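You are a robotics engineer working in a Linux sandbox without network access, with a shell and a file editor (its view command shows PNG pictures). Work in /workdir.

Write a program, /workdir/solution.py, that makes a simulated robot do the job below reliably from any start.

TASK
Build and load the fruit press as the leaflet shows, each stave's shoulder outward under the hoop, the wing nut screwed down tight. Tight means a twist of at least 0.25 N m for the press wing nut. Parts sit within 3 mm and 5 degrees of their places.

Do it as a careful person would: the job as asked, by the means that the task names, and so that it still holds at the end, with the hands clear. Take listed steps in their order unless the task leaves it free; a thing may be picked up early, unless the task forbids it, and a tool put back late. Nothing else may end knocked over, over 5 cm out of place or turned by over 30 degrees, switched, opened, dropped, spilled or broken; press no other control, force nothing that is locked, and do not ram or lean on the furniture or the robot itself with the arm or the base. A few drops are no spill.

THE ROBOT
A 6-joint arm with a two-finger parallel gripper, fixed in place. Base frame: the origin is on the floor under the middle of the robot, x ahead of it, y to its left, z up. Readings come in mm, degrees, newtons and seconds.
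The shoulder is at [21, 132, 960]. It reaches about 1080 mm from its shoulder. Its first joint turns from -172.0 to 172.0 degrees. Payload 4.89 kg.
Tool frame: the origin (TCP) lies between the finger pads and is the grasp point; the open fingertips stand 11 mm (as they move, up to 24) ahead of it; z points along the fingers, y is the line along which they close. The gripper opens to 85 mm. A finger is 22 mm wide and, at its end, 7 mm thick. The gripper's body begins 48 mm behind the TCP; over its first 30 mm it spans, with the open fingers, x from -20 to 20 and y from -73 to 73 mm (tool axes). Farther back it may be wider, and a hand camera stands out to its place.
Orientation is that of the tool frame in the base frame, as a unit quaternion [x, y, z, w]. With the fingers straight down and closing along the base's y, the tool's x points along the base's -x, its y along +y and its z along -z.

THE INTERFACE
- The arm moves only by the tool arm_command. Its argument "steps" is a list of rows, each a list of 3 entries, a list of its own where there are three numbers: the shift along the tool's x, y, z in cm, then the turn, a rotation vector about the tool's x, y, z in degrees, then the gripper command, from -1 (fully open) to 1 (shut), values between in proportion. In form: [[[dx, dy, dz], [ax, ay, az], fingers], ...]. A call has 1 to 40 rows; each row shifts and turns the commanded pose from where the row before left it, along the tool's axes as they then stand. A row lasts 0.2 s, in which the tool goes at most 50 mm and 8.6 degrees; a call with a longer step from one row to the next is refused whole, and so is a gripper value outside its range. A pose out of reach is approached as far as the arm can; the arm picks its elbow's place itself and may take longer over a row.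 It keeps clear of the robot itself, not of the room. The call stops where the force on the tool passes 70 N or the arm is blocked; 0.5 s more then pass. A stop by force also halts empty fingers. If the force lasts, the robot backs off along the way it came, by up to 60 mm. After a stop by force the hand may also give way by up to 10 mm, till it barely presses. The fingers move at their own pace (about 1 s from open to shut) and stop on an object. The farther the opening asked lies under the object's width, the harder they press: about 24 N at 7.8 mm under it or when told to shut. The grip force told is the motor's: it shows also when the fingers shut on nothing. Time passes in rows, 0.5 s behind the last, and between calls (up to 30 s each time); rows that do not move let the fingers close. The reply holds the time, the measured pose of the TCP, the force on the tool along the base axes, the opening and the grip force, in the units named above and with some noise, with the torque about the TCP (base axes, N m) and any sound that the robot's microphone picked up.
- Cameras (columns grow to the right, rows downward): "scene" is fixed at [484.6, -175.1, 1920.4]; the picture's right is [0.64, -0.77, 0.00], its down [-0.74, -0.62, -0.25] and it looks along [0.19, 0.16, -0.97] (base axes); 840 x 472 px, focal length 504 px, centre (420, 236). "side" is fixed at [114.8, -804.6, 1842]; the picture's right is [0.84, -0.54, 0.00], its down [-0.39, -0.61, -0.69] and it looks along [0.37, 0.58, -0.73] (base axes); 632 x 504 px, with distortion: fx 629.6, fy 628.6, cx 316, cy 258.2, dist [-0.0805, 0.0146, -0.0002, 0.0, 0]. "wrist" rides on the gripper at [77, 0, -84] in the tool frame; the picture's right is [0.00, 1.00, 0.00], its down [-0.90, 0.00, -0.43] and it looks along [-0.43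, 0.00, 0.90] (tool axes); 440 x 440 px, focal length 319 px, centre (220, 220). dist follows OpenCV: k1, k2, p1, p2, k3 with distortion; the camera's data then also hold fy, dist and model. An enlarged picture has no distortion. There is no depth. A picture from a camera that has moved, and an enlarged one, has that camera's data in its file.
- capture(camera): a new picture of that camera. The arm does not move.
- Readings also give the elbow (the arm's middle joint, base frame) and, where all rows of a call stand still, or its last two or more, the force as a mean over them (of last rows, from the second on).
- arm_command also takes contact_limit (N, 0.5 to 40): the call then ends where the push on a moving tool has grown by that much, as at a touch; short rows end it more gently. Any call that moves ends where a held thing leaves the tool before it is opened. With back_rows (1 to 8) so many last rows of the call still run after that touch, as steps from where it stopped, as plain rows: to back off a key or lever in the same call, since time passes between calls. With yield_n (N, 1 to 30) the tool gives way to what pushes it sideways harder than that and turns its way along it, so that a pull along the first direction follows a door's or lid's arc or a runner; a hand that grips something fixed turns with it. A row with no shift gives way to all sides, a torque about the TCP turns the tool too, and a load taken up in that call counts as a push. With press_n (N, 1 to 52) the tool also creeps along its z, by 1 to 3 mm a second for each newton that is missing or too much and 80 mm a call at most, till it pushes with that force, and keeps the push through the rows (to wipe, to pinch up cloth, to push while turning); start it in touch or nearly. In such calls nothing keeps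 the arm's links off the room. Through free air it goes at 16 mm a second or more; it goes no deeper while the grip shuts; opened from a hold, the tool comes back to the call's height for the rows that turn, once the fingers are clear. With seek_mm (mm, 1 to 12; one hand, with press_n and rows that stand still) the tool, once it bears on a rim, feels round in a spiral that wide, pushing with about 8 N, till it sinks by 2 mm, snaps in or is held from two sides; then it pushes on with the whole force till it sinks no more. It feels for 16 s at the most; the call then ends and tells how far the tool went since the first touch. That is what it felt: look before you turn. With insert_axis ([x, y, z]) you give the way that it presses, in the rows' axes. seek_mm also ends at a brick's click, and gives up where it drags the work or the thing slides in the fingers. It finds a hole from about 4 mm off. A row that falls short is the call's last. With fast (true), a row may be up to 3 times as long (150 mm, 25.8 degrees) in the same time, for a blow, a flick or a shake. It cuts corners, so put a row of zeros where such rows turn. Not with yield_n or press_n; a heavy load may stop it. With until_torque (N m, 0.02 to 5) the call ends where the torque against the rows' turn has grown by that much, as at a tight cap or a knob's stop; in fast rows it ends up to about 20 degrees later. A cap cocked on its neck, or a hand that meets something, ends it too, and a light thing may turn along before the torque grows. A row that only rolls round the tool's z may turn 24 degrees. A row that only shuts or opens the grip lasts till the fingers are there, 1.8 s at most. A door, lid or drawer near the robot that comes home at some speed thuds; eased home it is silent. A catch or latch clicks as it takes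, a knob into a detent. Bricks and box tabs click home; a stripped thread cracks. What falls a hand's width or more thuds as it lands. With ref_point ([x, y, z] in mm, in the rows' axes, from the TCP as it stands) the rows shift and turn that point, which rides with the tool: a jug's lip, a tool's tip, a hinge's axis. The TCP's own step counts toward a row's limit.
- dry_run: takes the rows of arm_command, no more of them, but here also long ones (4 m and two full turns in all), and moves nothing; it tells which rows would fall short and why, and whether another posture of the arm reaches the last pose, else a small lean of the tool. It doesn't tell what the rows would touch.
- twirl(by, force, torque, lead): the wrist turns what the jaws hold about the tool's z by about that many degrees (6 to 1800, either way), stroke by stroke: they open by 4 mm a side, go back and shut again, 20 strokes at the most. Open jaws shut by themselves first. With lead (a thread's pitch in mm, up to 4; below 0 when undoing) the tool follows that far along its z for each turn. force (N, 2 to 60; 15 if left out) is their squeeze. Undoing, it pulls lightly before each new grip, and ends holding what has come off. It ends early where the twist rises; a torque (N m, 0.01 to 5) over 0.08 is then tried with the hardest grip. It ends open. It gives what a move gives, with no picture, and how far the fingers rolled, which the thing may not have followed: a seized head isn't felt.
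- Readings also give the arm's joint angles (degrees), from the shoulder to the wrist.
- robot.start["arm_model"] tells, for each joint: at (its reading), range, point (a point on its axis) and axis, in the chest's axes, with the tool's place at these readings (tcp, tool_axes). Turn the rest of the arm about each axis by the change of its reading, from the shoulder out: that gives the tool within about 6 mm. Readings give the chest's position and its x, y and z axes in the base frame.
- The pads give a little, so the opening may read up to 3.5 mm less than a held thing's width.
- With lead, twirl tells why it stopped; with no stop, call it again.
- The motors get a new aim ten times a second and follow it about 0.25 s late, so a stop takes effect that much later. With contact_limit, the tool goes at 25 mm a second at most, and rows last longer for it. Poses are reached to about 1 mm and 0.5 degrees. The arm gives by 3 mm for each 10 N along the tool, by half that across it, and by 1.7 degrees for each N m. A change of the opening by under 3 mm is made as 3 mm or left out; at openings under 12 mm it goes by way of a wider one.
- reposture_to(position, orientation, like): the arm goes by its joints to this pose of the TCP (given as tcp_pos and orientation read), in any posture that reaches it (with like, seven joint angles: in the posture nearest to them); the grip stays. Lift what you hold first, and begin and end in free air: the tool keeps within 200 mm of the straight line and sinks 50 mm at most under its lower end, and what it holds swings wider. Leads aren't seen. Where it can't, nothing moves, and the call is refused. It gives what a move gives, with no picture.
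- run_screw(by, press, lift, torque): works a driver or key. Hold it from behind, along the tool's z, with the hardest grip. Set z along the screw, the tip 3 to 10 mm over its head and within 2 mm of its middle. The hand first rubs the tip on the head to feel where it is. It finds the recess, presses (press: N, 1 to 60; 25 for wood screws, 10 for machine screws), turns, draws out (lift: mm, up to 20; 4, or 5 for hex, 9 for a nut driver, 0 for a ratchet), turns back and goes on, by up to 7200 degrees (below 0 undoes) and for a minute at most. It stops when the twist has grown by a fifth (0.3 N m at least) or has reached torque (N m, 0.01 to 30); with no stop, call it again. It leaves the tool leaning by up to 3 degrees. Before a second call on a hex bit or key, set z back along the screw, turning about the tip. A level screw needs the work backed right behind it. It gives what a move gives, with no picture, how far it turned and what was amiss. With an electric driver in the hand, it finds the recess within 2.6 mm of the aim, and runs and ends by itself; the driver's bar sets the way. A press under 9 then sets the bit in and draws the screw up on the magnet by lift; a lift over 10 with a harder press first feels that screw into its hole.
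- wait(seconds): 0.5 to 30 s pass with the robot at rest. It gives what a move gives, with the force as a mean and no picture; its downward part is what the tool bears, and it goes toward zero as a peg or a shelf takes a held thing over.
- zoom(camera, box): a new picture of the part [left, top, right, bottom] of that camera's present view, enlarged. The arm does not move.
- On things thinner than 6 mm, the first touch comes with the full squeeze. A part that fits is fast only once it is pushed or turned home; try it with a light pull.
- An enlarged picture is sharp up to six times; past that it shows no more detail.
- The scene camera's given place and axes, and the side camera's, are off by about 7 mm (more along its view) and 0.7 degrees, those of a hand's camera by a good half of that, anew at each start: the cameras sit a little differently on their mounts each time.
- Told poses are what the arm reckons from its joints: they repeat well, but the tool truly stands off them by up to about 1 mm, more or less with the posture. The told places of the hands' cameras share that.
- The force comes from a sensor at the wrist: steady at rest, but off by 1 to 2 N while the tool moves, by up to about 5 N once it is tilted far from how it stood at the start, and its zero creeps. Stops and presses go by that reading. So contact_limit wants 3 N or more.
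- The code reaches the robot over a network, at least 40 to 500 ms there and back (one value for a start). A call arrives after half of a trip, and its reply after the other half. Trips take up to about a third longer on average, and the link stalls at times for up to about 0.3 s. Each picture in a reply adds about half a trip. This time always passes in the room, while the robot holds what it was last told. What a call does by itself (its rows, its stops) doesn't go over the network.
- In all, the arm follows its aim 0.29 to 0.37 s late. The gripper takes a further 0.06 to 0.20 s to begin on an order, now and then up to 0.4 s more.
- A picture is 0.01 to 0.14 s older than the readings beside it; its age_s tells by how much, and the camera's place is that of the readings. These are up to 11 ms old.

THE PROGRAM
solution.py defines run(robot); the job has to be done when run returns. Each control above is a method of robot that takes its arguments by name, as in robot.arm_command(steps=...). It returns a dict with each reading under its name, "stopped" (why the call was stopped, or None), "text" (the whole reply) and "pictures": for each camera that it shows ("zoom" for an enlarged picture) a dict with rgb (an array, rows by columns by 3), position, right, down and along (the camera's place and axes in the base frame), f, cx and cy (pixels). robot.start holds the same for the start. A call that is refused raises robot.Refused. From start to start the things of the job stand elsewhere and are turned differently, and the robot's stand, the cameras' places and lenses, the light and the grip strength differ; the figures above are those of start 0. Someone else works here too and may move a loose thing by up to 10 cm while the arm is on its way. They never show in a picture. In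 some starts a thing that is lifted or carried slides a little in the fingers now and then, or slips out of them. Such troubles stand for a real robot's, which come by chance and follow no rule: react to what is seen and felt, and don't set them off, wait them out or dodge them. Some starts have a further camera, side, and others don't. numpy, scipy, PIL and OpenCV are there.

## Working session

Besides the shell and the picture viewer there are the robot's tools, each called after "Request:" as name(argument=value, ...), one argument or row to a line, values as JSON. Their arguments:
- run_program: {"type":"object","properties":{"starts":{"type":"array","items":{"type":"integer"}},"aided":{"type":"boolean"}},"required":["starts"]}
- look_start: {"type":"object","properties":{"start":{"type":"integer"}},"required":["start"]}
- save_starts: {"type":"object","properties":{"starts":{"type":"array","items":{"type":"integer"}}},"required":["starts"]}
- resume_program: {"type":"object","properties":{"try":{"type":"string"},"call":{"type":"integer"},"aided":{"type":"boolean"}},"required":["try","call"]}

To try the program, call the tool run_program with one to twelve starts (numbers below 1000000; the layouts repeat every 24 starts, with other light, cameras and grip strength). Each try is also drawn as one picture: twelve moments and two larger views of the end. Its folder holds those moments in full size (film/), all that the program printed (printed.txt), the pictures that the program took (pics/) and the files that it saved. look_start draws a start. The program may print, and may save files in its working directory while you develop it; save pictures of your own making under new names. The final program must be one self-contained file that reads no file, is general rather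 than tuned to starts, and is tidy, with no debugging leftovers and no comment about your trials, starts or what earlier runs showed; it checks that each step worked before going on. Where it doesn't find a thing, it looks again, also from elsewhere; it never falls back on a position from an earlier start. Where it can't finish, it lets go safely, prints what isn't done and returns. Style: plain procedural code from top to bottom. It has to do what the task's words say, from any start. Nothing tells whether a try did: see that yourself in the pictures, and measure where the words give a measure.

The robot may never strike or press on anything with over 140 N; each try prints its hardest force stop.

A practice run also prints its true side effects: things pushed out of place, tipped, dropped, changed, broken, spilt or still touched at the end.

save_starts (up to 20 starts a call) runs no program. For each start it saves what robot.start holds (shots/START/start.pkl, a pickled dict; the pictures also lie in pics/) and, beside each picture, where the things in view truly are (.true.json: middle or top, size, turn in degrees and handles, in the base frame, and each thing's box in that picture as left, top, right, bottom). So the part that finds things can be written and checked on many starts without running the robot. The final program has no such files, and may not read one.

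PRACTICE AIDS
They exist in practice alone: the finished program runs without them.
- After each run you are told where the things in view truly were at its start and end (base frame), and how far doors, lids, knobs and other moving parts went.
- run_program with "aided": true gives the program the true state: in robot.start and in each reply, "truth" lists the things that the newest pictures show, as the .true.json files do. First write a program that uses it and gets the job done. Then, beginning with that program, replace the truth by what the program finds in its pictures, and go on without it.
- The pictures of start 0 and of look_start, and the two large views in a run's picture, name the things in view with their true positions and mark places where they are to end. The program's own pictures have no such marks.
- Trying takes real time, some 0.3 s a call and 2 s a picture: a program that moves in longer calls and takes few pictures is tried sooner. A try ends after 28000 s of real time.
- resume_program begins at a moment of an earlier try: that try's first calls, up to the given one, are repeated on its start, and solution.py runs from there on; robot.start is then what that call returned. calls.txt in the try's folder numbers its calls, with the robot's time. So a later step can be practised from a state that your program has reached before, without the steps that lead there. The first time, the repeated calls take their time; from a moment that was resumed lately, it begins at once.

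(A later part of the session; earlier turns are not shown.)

```bash
cd /workdir && wc -l src/*.py && cat src/a_head.py src/c_arm.py
```

```text
  147 src/a_head.py
  121 src/b_shapes.py
  130 src/c_arm.py
   76 src/d_cam.py
  131 src/e_fit.py
  291 src/f_find.py
  379 src/g_plan.py
  120 src/h_look.py
  480 src/i_steps.py
 1875 total
"""Builds and loads the fruit press in the order of its leaflet.

The wrist camera surveys the table and is calibrated on the press base. Every part is
then looked at again, gripped, measured in the hand, set down by touch and checked.
Lengths are in mm and angles in degrees; a pose is a 4 x 4 matrix in the robot's base frame,
turned so that x points at the table.
"""
import itertools
from collections import Counter

import cv2
import numpy as np
from scipy import ndimage
from scipy.spatial import ConvexHull, KDTree
from scipy.spatial.transform import Rotation

ORIGIN = np.zeros(3)
UP = np.array([0.0, 0.0, 1.0])

# The press. Its frame lies on the basket floor, at the spindle, with x along the rib.
FLOOR_OVER_TABLE = 42.0
POCKET_DEPTH = 16.0
SPINDLE_TOP = 136.0
SHOULDER = 78.0
THREAD_LEAD_IN = 5.0

# The leaflet's steps: the kind of part, how deep it sinks in, and each place and turn in the press's frame.
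STEPS = {
    "the pulp bundles": ("pulp bundle", POCKET_DEPTH, [((0, 29.5, 0), 90), ((0, -29.5, 0), 270)]),
    "the boards": ("board", 0, [((0, 31, 62), 90), ((0, -31, 62), 270)]),
    "the staves": ("stave", POCKET_DEPTH, [((64 * np.cos(np.radians(yaw)), 64 * np.sin(np.radians(yaw)), 0), yaw)
                                           for yaw in range(18, 360, 36)]),
    "the hoop": ("hoop", 25, [((0, 0, SHOULDER), 90)]),
    "the lower blocks": ("block", 0, [((21, 0, 76), 90), ((-21, 0, 76), 90)]),
    "the upper blocks": ("block", 0, [((0, 21, 98), 0), ((0, -21, 98), 0)]),
    "the wing nut": ("wing nut", THREAD_LEAD_IN, [((0, 0, SPINDLE_TOP - THREAD_LEAD_IN), 0)]),
}

# Groups of kinds: those that are never moved, that look alike, and that may stand in numbers.
FIXTURES = ("base", "spindle", "leaflet", "rack")
HALF_MOONS = ("pulp bundle", "board")
CROWD = ("pulp bundle", "stave", "block", "wing nut")

# The pitch and roll in which things may rest on the table.
UPRIGHT = [(0, 0)]
NUT_ON_SIDE = 113
LYING = {"pulp bundle": [(90, 0), (-90, 0)], "board": [(0, 0), (90, 0), (-90, 0)],
         "stave": [(90, 0), (-90, 0), (0, 90)], "wing nut": [(0, 180), (0, NUT_ON_SIDE)]}

# The arm swings to its right as far as the robot's mast, and farther with its elbow under the mast's head.
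MAST_SWING, MAST_SLOPE, MAST_HEAD = 107.0, 0.14, 1330.0

# The wrist camera in the tool frame.
CAMERA_PLACE = np.array([77.0, 0.0, -83.0])
CAMERA_AXES = np.array([[0.0, 1.0, 0.0], [-0.9027, 0.0, -0.4303], [-0.4303, 0.0, 0.9027]])
CAMERA_TILT = 25.5
CAMERA_FOCAL = 318.9
CAMERA_SIZE = 440

# How far a fit may move a pose, along and round its three axes.
MOUNT_SPREAD = (4.0, 4.0, 7.0, 0.5, 0.5, 0.5)
STANDING = (8.0, 8.0, 0.02, 0.01, 0.01, 30.0)
STACKED = (4.0, 4.0, 0.5, 0.5, 0.5, 6.0)
SEATED = (0.3, 0.3, 6.0, 1.0, 1.0, 1.0)
TUMBLED = (15.0, 15.0, 15.0, 20.0, 20.0, 20.0)

# Colours against the table's: log(R/G), log(B/G) and the range of the log of the brightness.
COLOURS = {"table": [(0.0, 0.0, -0.42, 0.2)], "dark": [(0.02, 0.01, -9.0, -0.62)],
           "white": [(0.05, -0.05, 0.1, 9.0)], "red": [(0.58, -0.02, -9.0, 9.0)],
           "pale": [(0.11, -0.18, -0.9, 9.0), (0.18, -0.27, 0.0, 9.0)],
           "oak": [(0.28, -0.37, -9.0, 0.1)], "brown": [(0.29, -0.2, -9.0, -0.15)]}
WOODS = ("pale", "oak", "brown")
# The colours that a known thing of a colour accounts for, where that is more than its own.
ACCOUNTS_FOR = {"oak": ("oak", "brown"), "white": ("white", "pale", "red", "brown"), "steel": ("dark",)}

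CELL = 4.0  # of the grid in which things are sought
FARTHEST = 1130.0  # from the robot, for a part
FULLY_OPEN = 85.0
RELEASE = 7.0  # by which the fingers open to let go
MOST_LEAN = 60.7  # of the fingers from straight down
LEAST_GAP = 0.4  # for the hand in the press
ROOM_TO_TAKE = 2.5  # for the hand on the table
TOUCH = 6.0  # N
TIGHT = 0.4  # N m
STROKE_START, STROKE_END = -130.0, 130.0  # the last joint's angles in turning the nut
FEELERS = ((0, 0), (0, 0), (2, 0), (-2, 0), (0, 1.6), (0, -1.6))  # shifts that are tried to find a seat


# ---------------------------------------------------------------- poses

def pose_from(rotation, place=ORIGIN):
    result = np.eye(4)
    result[:3, :3], result[:3, 3] = rotation.as_matrix(), place
    return result


def pose(place=ORIGIN, yaw=0.0, pitch=0.0, roll=0.0):
    return pose_from(Rotation.from_euler("ZYX", [yaw, pitch, roll], degrees=True), place)


def tool_pose(place, yaw=0.0, lean=0.0):
    """Fingers down; yaw points away from the camera, and the fingers lean that way."""
    return pose(place, yaw, 180.0 - lean)


def inverse(frame):
    return np.linalg.inv(frame)


def apply(frame, points):
    return np.asarray(points, float) @ frame[:3, :3].T + frame[:3, 3]


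def shifted(frame, shift):
    result = frame.copy()
    result[:3, 3] += shift
    return result


def nudged(frame, change):
    """The frame moved along and turned about its own axes by six numbers."""
    return frame @ pose_from(Rotation.from_rotvec(change[3:], degrees=True), change[:3])


def turn_between(first, second):
    return Rotation.from_matrix(first[:3, :3].T @ second[:3, :3]).as_rotvec(degrees=True)


def blend(first, second, share):
    result = nudged(first, np.r_[0, 0, 0, share * turn_between(first, second)])
    return shifted(result, share * (second[:3, 3] - first[:3, 3]))


def heading(vector):
    return float(np.degrees(np.arctan2(vector[1], vector[0])))


def direction(angle):
    return np.array([np.cos(np.radians(angle)), np.sin(np.radians(angle)), 0.0])


def wrapped(angle, period=360.0):
    return (angle + period / 2) % period - period / 2


def norm(vectors):
    return np.sqrt(np.einsum("...i,...i", vectors, vectors))


# ---------------------------------------------------------------- the arm

def measure_arm(start):
    """Link lengths from the arm model that the robot reports."""
    model = start["arm_model"]
    point, across = np.array(model["point"]), np.array(model["axis"][1])

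    def span(first, second):
        step = point[second] - point[first]
        return norm(step - across * (step @ across))

    return {"axis": point[0] + start["chest position"], "upper": span(1, 3), "fore": span(3, 4),
            "wrist": span(4, 6) ** 2 - ((point[6] - point[5]) @ model["axis"][6]) ** 2,
            "side": (point[6] - point[0]) @ across,
            "hand": (model["tcp"] - point[5]) @ model["axis"][6], "roll": model["range"][6][1], "front": 0.0}


def posture(arm, tool):
    """Where the arm's joints lie for a tool pose, the reach and the swing that are left, and the last joint's angle."""
    along = tool[:3, 2]
    knuckle = tool[:3, 3] - arm["hand"] * along
    offset = knuckle - arm["axis"]
    swing = heading(offset) - np.degrees(np.arcsin(min(1.0, arm["side"] / norm(offset[:2]))))
    across = direction(swing + 90)
    out = np.cross(along, across)
    out /= norm(out)
    wrist = knuckle - np.sqrt(arm["wrist"]) * out
    reach = wrist - arm["side"] * across - arm["axis"]
    length = norm(reach)
    foot = (length ** 2 + arm["upper"] ** 2 - arm["fore"] ** 2) / (2 * length)
    rise = np.sqrt(max(0.0, arm["upper"] ** 2 - foot ** 2))
    elbow = arm["axis"] + (foot * reach + rise * np.cross(reach, across)) / length
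    roll = np.degrees(np.arctan2(along @ np.cross(tool[:3, 0], out), -tool[:3, 0] @ out))
    limit = MAST_SWING + MAST_SLOPE * max(0.0, MAST_HEAD - elbow[2])
    return {"joints": np.array([elbow, arm["axis"] + reach, wrist, knuckle]), "roll": roll,
            "spare": arm["upper"] + arm["fore"] - length, "swing": wrapped(swing - arm["front"]) + limit}


def reachable(arm, tool, spare=4.0):
    stance = posture(arm, tool)
    return stance["spare"] > spare and stance["swing"] > 0 and abs(stance["roll"]) < arm["roll"] - 3


def grip_command(width):
    return float(np.clip(1 - 2 * width / FULLY_OPEN, -1, 1))


def fingertip(width):
    """How far the fingertips stand ahead of the TCP at an opening."""
    return np.sqrt(57.5 ** 2 - (width / 2 - 5.5) ** 2) - 33


def take_reading(job, reply):
    job["tool"] = job["frame"] @ pose_from(Rotation.from_quat(reply["orientation"]), reply["tcp_pos"])
    job["width"] = reply["grip_width"]
    job["twist"] = reply["wrist_torque"][2]
    return reply


def turn_frame(job, angle):
    """Turns the frame that the program works in about the robot's middle."""
    turn = pose(yaw=-angle)
    for name in ("frame", "tool", "aim"):
        job[name] = turn @ job[name]
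    job["arm"].update(axis=apply(turn, job["arm"]["axis"]), front=job["arm"]["front"] - angle)
    return turn


def move(job, path, step=45.0, turn=8.0, **options):
    """Leads the tool through a list of poses. False where it touched something or fell short."""
    stops = [job["aim"]]
    for goal in path:
        start = stops[-1]
        count = int(np.ceil(max(norm(goal[:3, 3] - start[:3, 3]) / step,
                                norm(turn_between(start, goal)) / turn, 1)))
        stops += [blend(start, goal, (k + 1) / count) for k in range(count)]
    stops.append(stops[-1])
    for first in range(0, len(stops) - 1, 40):
        part = stops[first:first + 41]
        rows = [[((inverse(a) @ b)[:3, 3] / 10).tolist(), turn_between(a, b).tolist(),
                 grip_command(job["opening"])] for a, b in zip(part, part[1:])]
        reply = take_reading(job, job["robot"].arm_command(steps=rows, **options))
        if reply["stopped"] or "out of reach" in reply["text"]:
            if "left the tool" in reply["text"]:
                set_grip(job, 0)
            job["aim"] = job["tool"]
            return False
        job["aim"] = part[-1]
    if not options:
        gap = norm(job["tool"][:3, 3] - job["aim"][:3, 3])
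        job["aim"] = blend(job["aim"], job["tool"], 1.0 if gap > 3 else 0.3)
    return True


def set_grip(job, opening):
    job["opening"] = opening
    rows = [[[0, 0, 0], [0, 0, 0], grip_command(opening)]] * 2
    take_reading(job, job["robot"].arm_command(steps=rows))


def swing_path(arm, start, goal):
    """Poses from one place in free air to another, turning the way that the last joint allows."""
    ends = [frame[:3, 3] - arm["axis"] for frame in (start, goal)]
    rolls = [posture(arm, frame)["roll"] for frame in (start, goal)]
    swings = [heading(end) for end in ends]
    plain = [pose(yaw=-swing) @ nudged(frame, [0, 0, 0, 0, 0, -roll])
             for frame, swing, roll in zip((start, goal), swings, rolls)]
    count = int(max(norm(ends[1] - ends[0]) / 42, abs(rolls[1] - rolls[0] - swings[1] + swings[0]) / 7)) + 1
    path = []
    for share in np.arange(1, count) / count:
        swing, roll, radius, height = np.array([1 - share, share]) @ [
            [swing, roll, norm(end[:2]), end[2]] for swing, roll, end in zip(swings, rolls, ends)]
        frame = nudged(pose(yaw=swing) @ blend(*plain, share), [0, 0, 0, 0, 0, roll])
        frame[:3, 3] = arm["axis"] + radius * direction(swing) + height * UP
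        path.append(drawn_in(arm, frame))
    return path + [goal]


def drawn_in(arm, tool, spare=4.0):
    """The pose, pulled toward the robot and away from its mast as far as it takes to be within reach."""
    while True:
        stance, outward = posture(arm, tool), heading(tool[:3, 3] - arm["axis"])
        if stance["spare"] < spare:
            tool = shifted(tool, (stance["spare"] - spare - 0.5) * direction(outward))
        elif stance["swing"] < 0:
            tool = shifted(tool, 4 * direction(outward + 90))
        else:
            return tool
```

```bash
cd /workdir && cat src/i_steps.py
```

```text
# ---------------------------------------------------------------- taking and setting down

def holding(job):
    """Whether the fingers still hold the thing as they took it."""
    if job["held"] and abs(job["width"] - job["held"]["width"]) > max(4.0, job["held"]["width"] / 4):
        job["held"] = None
    return job["held"] is not None


def held_pose(job):
    return job["tool"] @ inverse(job["held"]["grip"])


def measure_held(job, pushed=False):
    """Looks by its ends how far the held thing has sunk or drooped in the fingers, or was turned by a push."""
    start = {"kind": job["held"]["kind"], "pose": held_pose(job)}
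    view = take_view(job, middle_of(start), SHAPES[start["kind"]]["radius"] + 15)
    points, normals, image = silhouette_edges(start, view)
    ends = (abs(normals[:, 1]) > 0.4) & in_sight(view, points)
    points, normals = apply(inverse(start["pose"]), points[ends]), normals[ends]
    pads, up = job["tool"] @ pose((0, 0, fingertip(job["width"]) - 8)), way_out(job["tool"])
    pads[:3, 0], pads[:3, 2] = np.cross(up, pads[:3, 1]), -up
    lever, scale = apply(inverse(pads), middle_of(start))[0], scale_at(view, middle_of(start))
    sag, droop = (0.3, 3.0) if pushed else (3.0, -np.copysign(3.0, lever) if abs(lever) > 8 else 0.02)
    slack = 3.0 if start["kind"] != "stave" else 0.8 if pushed else 1.8

    def edges(thing, _):
        return apply(thing["pose"], points), normals, image

    def match(thing):
        falls = find_edges(view, *edges(thing, view), slack * scale, max(2.0, 0.6 * scale))[1]
        return np.mean(np.minimum(falls / 0.15, 1))

    best, most = start, max(0.4, match(start) + 0.2) if len(points) > 3 else 1.0
    for down, about in ((0, 0), (2, 0), (4, 0), (0, 2), (2, 2), (0, -2 if pushed else 4)) if most < 1 else ():
        thing = dict(start, pose=pads @ pose((0, 0, down * sag), pitch=about * droop) @ inverse(pads) @ start["pose"])
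        fit(thing, [view], (0.02, 0.02, sag, 0.02, abs(droop), 0.02), (4, 2.5, 1.5, 1), edges, about=pads)
        if match(thing) > most:
            best, most = thing, match(thing) + 0.05
    job["held"]["grip"] = inverse(best["pose"]) @ job["tool"]


def trimmed(job, goal, point):
    """The goal, shifted by as much as a point that rides with the tool lags behind its aim."""
    return shifted(goal, (apply(job["aim"], point) - apply(job["tool"], point)).clip(-2, 2))


def take(job, thing, plan):
    """Grips a thing after a last look from above it. False where it wasn't there."""
    tool = plan["tool"]
    job["opening"] = plan["opening"]
    if not travel(job, column(job, tool, [80])[0]):
        return False
    view = take_view(job)
    cover([other for other in job["things"] if other is not thing], [view])
    found = best_fit(thing["kind"], [thing["pose"]], [view], (2, 2, 0.1, 0.1, 0.1, 3), (3, 2, 1))
    if found["sights"] > 0.25 and found["score"] < 0.5 * thing["score"]:
        return False
    move(job, column(job, tool, (55, 35)), step=20)
    if move(job, [trimmed(job, tool, ORIGIN)], step=5, contact_limit=5):
        set_grip(job, 0)
        if abs(job["width"] - plan["width"]) < 4:
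            miss = np.r_[(inverse(tool) @ job["tool"])[:3, 3], turn_between(tool, job["tool"])] * (1, 0, 1, 0, 1, 0)
            job["held"] = dict(plan, grip=nudged(plan["grip"], miss), moves=thing.get("moves", 0) + 1)
            forget(job, thing)
            return True
        set_grip(job, plan["opening"])
    move(job, column(job, job["aim"], (20, 50, 80)), step=20)
    return False


def let_go(job):
    """Opens the fingers a little and draws the hand up; gives the thing as it was left."""
    thing = {"kind": job["held"]["kind"], "pose": held_pose(job), "moves": job["held"]["moves"], "score": 0.5}
    set_grip(job, min(FULLY_OPEN, job["width"] + RELEASE))
    job["held"] = None
    job["things"].append(thing)
    move(job, column(job, job["aim"], (8, 20, 40, 70, 100)), step=20)
    return thing


def let_tip(job):
    """Loosens the grip on a tilted thing and draws the hand back low, so that the upper finger tips it upright."""
    place = apply(held_pose(job), SHAPES[job["held"]["kind"]]["middle"])
    set_grip(job, job["width"] + RELEASE - 1)
    job["held"] = None
    low = shifted(job["aim"], -np.clip(lowest_finger(job["tool"], job["width"]) - job["table"] - 2, 0, 5) * UP)
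    back = way_back(low)
    move(job, [shifted(low, 0.1 * back), shifted(low, 0.45 * back), shifted(low, back + 10 * UP)], step=2.5)
    move(job, [shifted(job["aim"], 100 * UP)], step=20)
    inspect(job, place, (-80, 0, 80), 300)


def lower(job, goal, entry):
    """Lowers the held thing till it bears. True where that is on the goal, and not on the rim of its entry."""
    tool = goal @ job["held"]["grip"]
    foot = inverse(job["held"]["grip"])[:3, 3]
    over = max(entry + 4, held_pose(job)[2, 3] - goal[2, 3] - 3)
    if move(job, [trimmed(job, shifted(tool, over * UP), foot)], step=5, contact_limit=TOUCH):
        tool = trimmed(job, tool, foot)
        move(job, [shifted(tool, (entry + 3) * UP), shifted(tool, -15 * UP)], step=2, contact_limit=TOUCH)
    return holding(job) and held_pose(job)[2, 3] - goal[2, 3] < (9.0 if entry != THREAD_LEAD_IN else 3.5)


def waiting_pose(job, goal):
    """Where the held thing is measured before it goes in: over its goal, or a stave out where its foot shows."""
    frame = shifted(goal["pose"], (goal["entry"] + 12) * UP + goal["door"])
    tool = frame @ job["held"]["grip"]
    rise = lowest_safe(job, tool, 4, obstacles(job)) - tool[2, 3] if norm(goal["door"]) else 0
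    return shifted(frame, max(0, rise) * UP)


def set_down(job, goal):
    """Carries the held thing to a goal and feels for its seat there. False where it finds none or is lost."""
    frame = goal["pose"]
    if norm(held_pose(job)[:3, 3] - frame[:3, 3]) < 6 and norm(turn_between(held_pose(job), frame)) < 8:
        move(job, [shifted(job["aim"], 4 * UP)])
        return holding(job) and lower(job, frame, 0.0)
    for _ in range(3):
        if carry(job, waiting_pose(job, goal)):
            break
        if holding(job):
            move(job, column(job, job["aim"], [15]), step=10)
        if not holding(job):
            return False
        measure_held(job, True)
    else:
        return False
    for tried, (ahead, aside) in enumerate(FEELERS):
        if not holding(job):
            break
        measure_held(job, tried > 0)
        along = np.cross((frame @ job["held"]["grip"])[:3, 1], UP)
        if lower(job, shifted(frame, ahead * along + aside * np.cross(UP, along)), goal["entry"]):
            return True
        if holding(job):
            back = waiting_pose(job, goal) @ job["held"]["grip"]
            raised = shifted(job["aim"], max(5, back[2, 3] - job["aim"][2, 3]) * UP)
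            move(job, [raised, shifted(back, (raised[2, 3] - back[2, 3]) * UP)], step=10)
    return False


def lower_blind(job):
    """Lowers the hand straight down till what it holds bears on something."""
    move(job, [shifted(job["aim"], (job["table"] + 10 - job["aim"][2, 3]) * UP)], step=5, contact_limit=4)


def put_aside(job):
    """Stands the held thing on a free spot of the table, or failing that lets it go where it bears."""
    thing = {"kind": job["held"]["kind"], "pose": held_pose(job)}
    points = obstacles(job)
    spot = next((spot for attitude in (pose(), laid_flat(job, thing["kind"], thing["pose"]))
                 for spot in free_spots(job, thing, attitude) if room_to_set(job, spot, job["held"], points) > 8), None)
    if not (spot and set_down(job, spot)) and holding(job):
        lower_blind(job)
    return let_go(job) if holding(job) else None


def drag(job, thing, tool, shift):
    """Presses the shut fingers on a fallen thing, draws it over the table and looks for it anew."""
    job["opening"] = 0
    travel(job, column(job, tool, [60])[0])
    move(job, column(job, tool, [20]), step=20)
    if not move(job, [shifted(tool, -12 * UP)], step=3, contact_limit=TOUCH):
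        move(job, [job["aim"]] * 4 + [shifted(job["aim"], shift)], step=3, press_n=6)
        job["aim"] = job["tool"]
        move(job, [shifted(job["aim"], 8 * UP + 12 * shift / norm(shift))], step=5)
    move(job, column(job, job["aim"], (20, 50, 80)), step=20)
    thing["pose"] = shifted(thing["pose"], shift)
    inspect(job, middle_of(thing), (-80, 0, 80), 300)


def look_for_fallen(job, grip):
    """Looks for a part that has slipped out of a grip, and whether it has upset the press."""
    below, lost = np.r_[job["tool"][:2, 3], job["table"] + 45], job["tool"] @ inverse(grip["grip"])
    if job["width"] > 3:
        lower_blind(job)
        set_grip(job, min(FULLY_OPEN, job["width"] + RELEASE))
    move(job, column(job, job["aim"], (20, 60, 100)), step=20)
    if norm(below - job["press"][:3, 3]) < 150:
        check_press(job)
    inspect(job, below, (-80, 0, 80), 330)
    if short_of(job, [grip["kind"]]):
        survey(job)
    for thing in job["things"]:
        if thing["kind"] == grip["kind"] and is_loose(thing):
            name_top(thing, lost)


def carry_out(job, thing, plan):
    """Takes a thing to the plan's goal and checks it there."""
    if not take(job, thing, plan):
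        return
    goal = plan["goal"]
    if not set_down(job, goal) or goal["threaded"] and not start_nut(job):
        if not (holding(job) and put_aside(job)):
            look_for_fallen(job, plan)
    elif goal["threaded"]:
        job["tight"] = screw_down(job)
        job["things"].append(dict(thing, place=goal["place"], pose=goal["pose"]))
    elif goal["tilted"]:
        let_tip(job)
    else:
        thing = let_go(job)
        if "place" in goal:
            thing.update(place=goal["place"], goal=goal["pose"], pose=goal["pose"])
            check_place(job, thing)


# ---------------------------------------------------------------- checking the press

def press_views(job, height, sides):
    target, views = apply(job["press"], height * UP), []
    for side in sides:
        look_from(job, target, side, 270)
        views.append(take_view(job, target, 110))
    return views


def near_enough(thing, limit=2.8, angle=4.5):
    """Whether a part lies on its goal, to within a distance and an angle."""
    error = middle_of(thing) - apply(thing["goal"], SHAPES[thing["kind"]]["middle"])
    return norm(error[:2]) < limit and error[2] < 4 and norm(turn_between(thing["goal"], thing["pose"])) < angle


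def in_place(job, thing, views):
    """Checks that the views show a part at its goal; if they don't, it counts as loose again."""
    name, goal = thing["kind"], thing["goal"]
    cover([other for other in job["things"] if other is not thing], views)
    found = best_fit(name, [goal], views, SEATED if name == "stave" else STACKED, (4, 3, 2, 1.5, 1))
    if found["score"] < 0.75 and name not in ("stave", "hoop"):
        guesses = [goal @ pose((x, y, 0), yaw) for x in (-5, 5) for y in (-5, 5) for yaw in (-12, 0, 12)]
        found = max(found, best_fit(name, guesses, views, STACKED, (7, 5, 3, 2, 1.5, 1)), key=score_of)
    limit = 2.6 if name in ("stave", "hoop") or thing["moves"] > 3 else 1.8
    least, angle = (0.2, 4.5) if name == "hoop" else (0.5, 3.5)
    there = found["score"] > least and near_enough(dict(found, goal=goal), limit, angle)
    if found["sights"] > 0.5 and not there:
        thing.update(found, left=thing.pop("place"))


def check_place(job, thing):
    """Looks at a part that has just been set in the press; at the staves, once they all stand."""
    if thing["kind"] != "stave":
        in_place(job, thing, press_views(job, middle_of(thing)[2] - job["press"][2, 3], (-50, 50)))
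    elif thing["place"][0] not in steps_to_do(job):
        check_press(job)


def check_press(job):
    """Looks from all round at the parts that went into the press last."""
    begun = [step for step in STEPS if filled(job, step)]
    if begun:
        views = press_views(job, 70, (-140, -45, 45, 140))
        for thing in [thing for thing in job["things"] if "place" in thing and thing["place"][0] == begun[-1]]:
            in_place(job, thing, views)


# ---------------------------------------------------------------- the wing nut

def round_spindle(job, tool, angle):
    """Poses that take the tool round the spindle by an angle, clockwise as seen from above."""
    parts = np.linspace(0, angle, int(abs(angle) / 4.7) + 2)[1:]
    return [job["press"] @ pose(yaw=-part) @ inverse(job["press"]) @ tool for part in parts]


def stroke(job):
    """Presses on the nut and turns it as far as the wrist goes. False where the twist rises first."""
    angle = STROKE_END - posture(job["arm"], job["tool"])["roll"]
    return move(job, round_spindle(job, job["aim"], angle), press_n=6, until_torque=0.15)


def start_nut(job):
    """Turns the held nut on to the thread, and tries with a light pull whether it has caught."""
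    for _ in range(3):
        if stroke(job):
            if not move(job, [shifted(job["aim"], 9 * UP)], step=1, contact_limit=11):
                return holding(job)
        elif holding(job):
            move(job, round_spindle(job, job["aim"], STROKE_START - posture(job["arm"], job["tool"])["roll"]))
        if not (holding(job) and move(job, [shifted(job["aim"], 25 * UP)], step=5, contact_limit=11)
                and set_down(job, job["held"]["goal"])):
            break
    return False


def grip_anew(job):
    """Lets go of the nut, turns back over its wings by half a turn and grips it again."""
    tool = tool_pose((*job["press"][:2, 3], job["tool"][2, 3]), heading(job["tool"][:3, 0]))
    set_grip(job, job["held"]["width"] + 10)
    job["aim"] = job["tool"]
    raised = shifted(job["aim"], 28 * UP)
    back = round_spindle(job, raised, -180)[::3][:-1]
    move(job, [raised, raised] + back + [shifted(tool, 28 * UP)], step=15, turn=20)
    move(job, [trimmed(job, tool, ORIGIN)], step=5, contact_limit=TOUCH)
    set_grip(job, 0)


def tighten(job):
    """Turns on degree by degree till the nut bears the twist wanted."""
    for _ in range(20):
        move(job, round_spindle(job, job["aim"], 1.0))
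        if job["twist"] > TIGHT:
            return True
    return False


def screw_down(job):
    """Screws the started nut down on the blocks, tightens it and lets go. False where it isn't tight."""
    top, tight = job["tool"][2, 3], False
    for _ in range(24):
        if posture(job["arm"], job["tool"])["roll"] > STROKE_END - 90:
            grip_anew(job)
        tight = holding(job) and not stroke(job) and tighten(job)
        if tight or not holding(job):
            break
    down = top - job["tool"][2, 3]
    set_grip(job, job["width"] + 14)
    job["held"], job["aim"] = None, job["tool"]
    move(job, column(job, job["aim"], (10, 30, 60)), step=20)
    return tight and down > 6


# ---------------------------------------------------------------- the leaflet's steps

def filled(job, step):
    """The numbers of a step's places that hold their part."""
    return [thing["place"][1] for thing in job["things"] if "place" in thing and thing["place"][0] == step]


def steps_to_do(job):
    return [step for step, (_, _, places) in STEPS.items() if len(filled(job, step)) < len(places)]


def open_goals(job, step):
    """The goals for the places of a step that are still empty."""
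    name, entry, places = STEPS[step]
    done, goals = filled(job, step), []
    for index, place in enumerate(places):
        if index in done:
            continue
        frame, turns = job["press"] @ pose(*place), [0]
        goal = make_goal(frame, 0.5, entry=entry, place=(step, index))
        if name == "stave":
            before, after = ((index + side) % len(places) in done for side in (-1, 1))
            goal.update(cost=1.5 - 0.7 * (before or after), facing=0.4 * (before - after) * frame[:3, 1],
                        door=30 * frame[:3, 0])
        elif name == "wing nut":
            tool = frame @ tool_pose(ORIGIN)
            turn = posture(job["arm"], tool)["roll"] - STROKE_START
            turns = [turn, turn + 180]
            goal.update(cost=5, facing=-5 * (pose(yaw=turn) @ tool)[:3, 0], threaded=True)
        elif name in ("hoop", "block"):
            turns = [0, 180]
        goals += [dict(goal, pose=frame @ pose(yaw=turn)) for turn in turns]
    return goals


def plan_aside(job, thing, *ignored):
    """A plan that stands a thing on a free spot, or else lays it there on its side."""
    plan = plan_move(job, thing, free_spots(job, thing, pose()), *ignored)
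    if plan or stands(thing):
        return plan
    attitude = pose(roll=NUT_ON_SIDE) if thing["pose"][2, 2] < -0.9 else laid_flat(job, thing["kind"], thing["pose"])
    spots = free_spots(job, thing, attitude)
    for spot in spots:
        spot["cost"] += 4 * spot["pose"][:3, 2] @ direction(heading(spot["pose"][:3, 3])) + 4
    return plan_righting(job, thing, *ignored) or plan_move(job, thing, spots, *ignored)


def in_the_way(job, plan, others):
    """Those of the others that leave the hand no room to carry out a plan."""
    return [other for other in others if room_to_take(job, plan, points_of(other))[0] <= ROOM_TO_TAKE
            or room_to_set(job, plan["goal"], plan, points_of(other)) <= LEAST_GAP]


def make_way(job, thing, goals, depth=0):
    """A thing to set aside, with its plan: the one that can't be put in as it stands, or one in its way."""
    others = [other for other in job["things"] if is_loose(other) and other is not thing]
    wish = plan_move(job, thing, goals, *others)
    crowded = wish and any(room_to_set(job, wish["goal"], wish, points_of(other)) <= LEAST_GAP for other in others)
    if not (crowded or wish and thing.get("moves", 0) > 1) and (plan := plan_aside(job, thing)):
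        return thing, plan
    wish = wish or plan_aside(job, thing, *others)
    for other in in_the_way(job, wish, others) if wish and depth < 2 else ():
        if study(job, other) and (found := make_way(job, other, [], depth + 1))[1]:
            return found
    return thing, None


def free_up(job, thing, goals):
    """Rights a thing that can't be put in as it lies, moves it into the open, or clears the way to it."""
    moved, plan = make_way(job, thing, goals)
    if plan:
        carry_out(job, moved, plan)
    elif is_known(job, thing) and (plan := plan_drag(job, thing)):
        drag(job, thing, *plan)


def clear_round_press(job):
    """Sets aside those parts that the hand could not take once the basket stands."""
    basket = np.vstack([apply(job["press"] @ pose(*place), SHAPES[name]["surface"])
                        for name, _, places in list(STEPS.values())[:4] for place in places])

    def hemmed_in(thing):
        return (thing["kind"] in ("block", "wing nut") and norm(middle_of(thing) - job["press"][:3, 3]) < 200
                and all(room_to_take(job, grip, basket)[0] <= 5 for grip in grips_for(job, thing) if grip["cost"] < 3))

    for _ in range(6):
        thing = next(filter(hemmed_in, job["things"]), None)
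        if thing and study(job, thing):
            free_up(job, thing, [])


def next_part(job, name):
    """The loose part of a kind to take next: the uppermost in the press, else the nearest that gave no trouble."""
    def order(thing):
        if in_press(job, thing):
            return 0, -middle_of(thing)[2]
        return 1 + thing.get("tries", 0), norm(middle_of(thing) - job["press"][:3, 3])

    return min((thing for thing in job["things"] if thing["kind"] == name and is_loose(thing)), key=order, default=None)


def work_on(job, step, thing):
    """Makes one try at putting a part in a place of a step."""
    thing["tries"] = thing.get("tries", 0) + 1
    goals = open_goals(job, step) if thing["pose"][2, 2] > 0.95 else []
    for goal in goals:
        goal["cost"] += norm(goal["pose"][:3, 3] - thing["pose"][:3, 3]) / (5 if in_press(job, thing) else 200)
    goals.sort(key=lambda goal: goal["cost"])
    if plan := plan_move(job, thing, goals):
        carry_out(job, thing, plan)
    elif "left" in thing and near_enough(thing):
        thing["place"] = thing["left"]
    elif thing["tries"] > 1 or next_part(job, thing["kind"]) is thing:
        free_up(job, thing, goals)
    if thing["tries"] > 3 and is_loose(thing):
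        forget(job, thing)


def build(job):
    """Keeps working on the first step that has an empty place, till none is left or one won't come right."""
    tries, surveys = Counter(), Counter()
    while steps := steps_to_do(job):
        step, (name, _, places) = steps[0], STEPS[steps[0]]
        if tries[step] > 20 + 5 * len(places) or surveys[step] > 5:
            return
        if name == "stave" and not tries[step]:
            clear_round_press(job)
        tries[step] += 1
        thing = next_part(job, name)
        if not thing:
            surveys[step] += 1
            survey(job, (0, 40, -40)[surveys[step] % 3])
        elif study(job, thing):
            work_on(job, step, thing)


def run(robot):
    job = {"robot": robot, "arm": measure_arm(robot.start), "frame": np.eye(4), "opening": FULLY_OPEN,
           "cast": np.zeros(2), "things": [], "held": None, "tight": False, "chance": np.random.default_rng(0)}
    take_reading(job, robot.start)
    job["aim"] = job["tool"]
    try:
        if find_press(job):
            survey(job)
            if short_of(job, GRIPS):
                survey(job, 40)
            build(job)
    except robot.Refused as refusal:
        print("The robot refused a call:", refusal)
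        job["aim"] = job["tool"]
    if job["held"]:
        lower_blind(job)
        let_go(job)
    move(job, column(job, job["aim"], [80]))
    undone = steps_to_do(job) + ([] if job["tight"] else ["tightening the nut"])
    print("Not done: " + ", ".join(undone) + "." if undone else "The press is built and loaded, and its nut is tight.")
```

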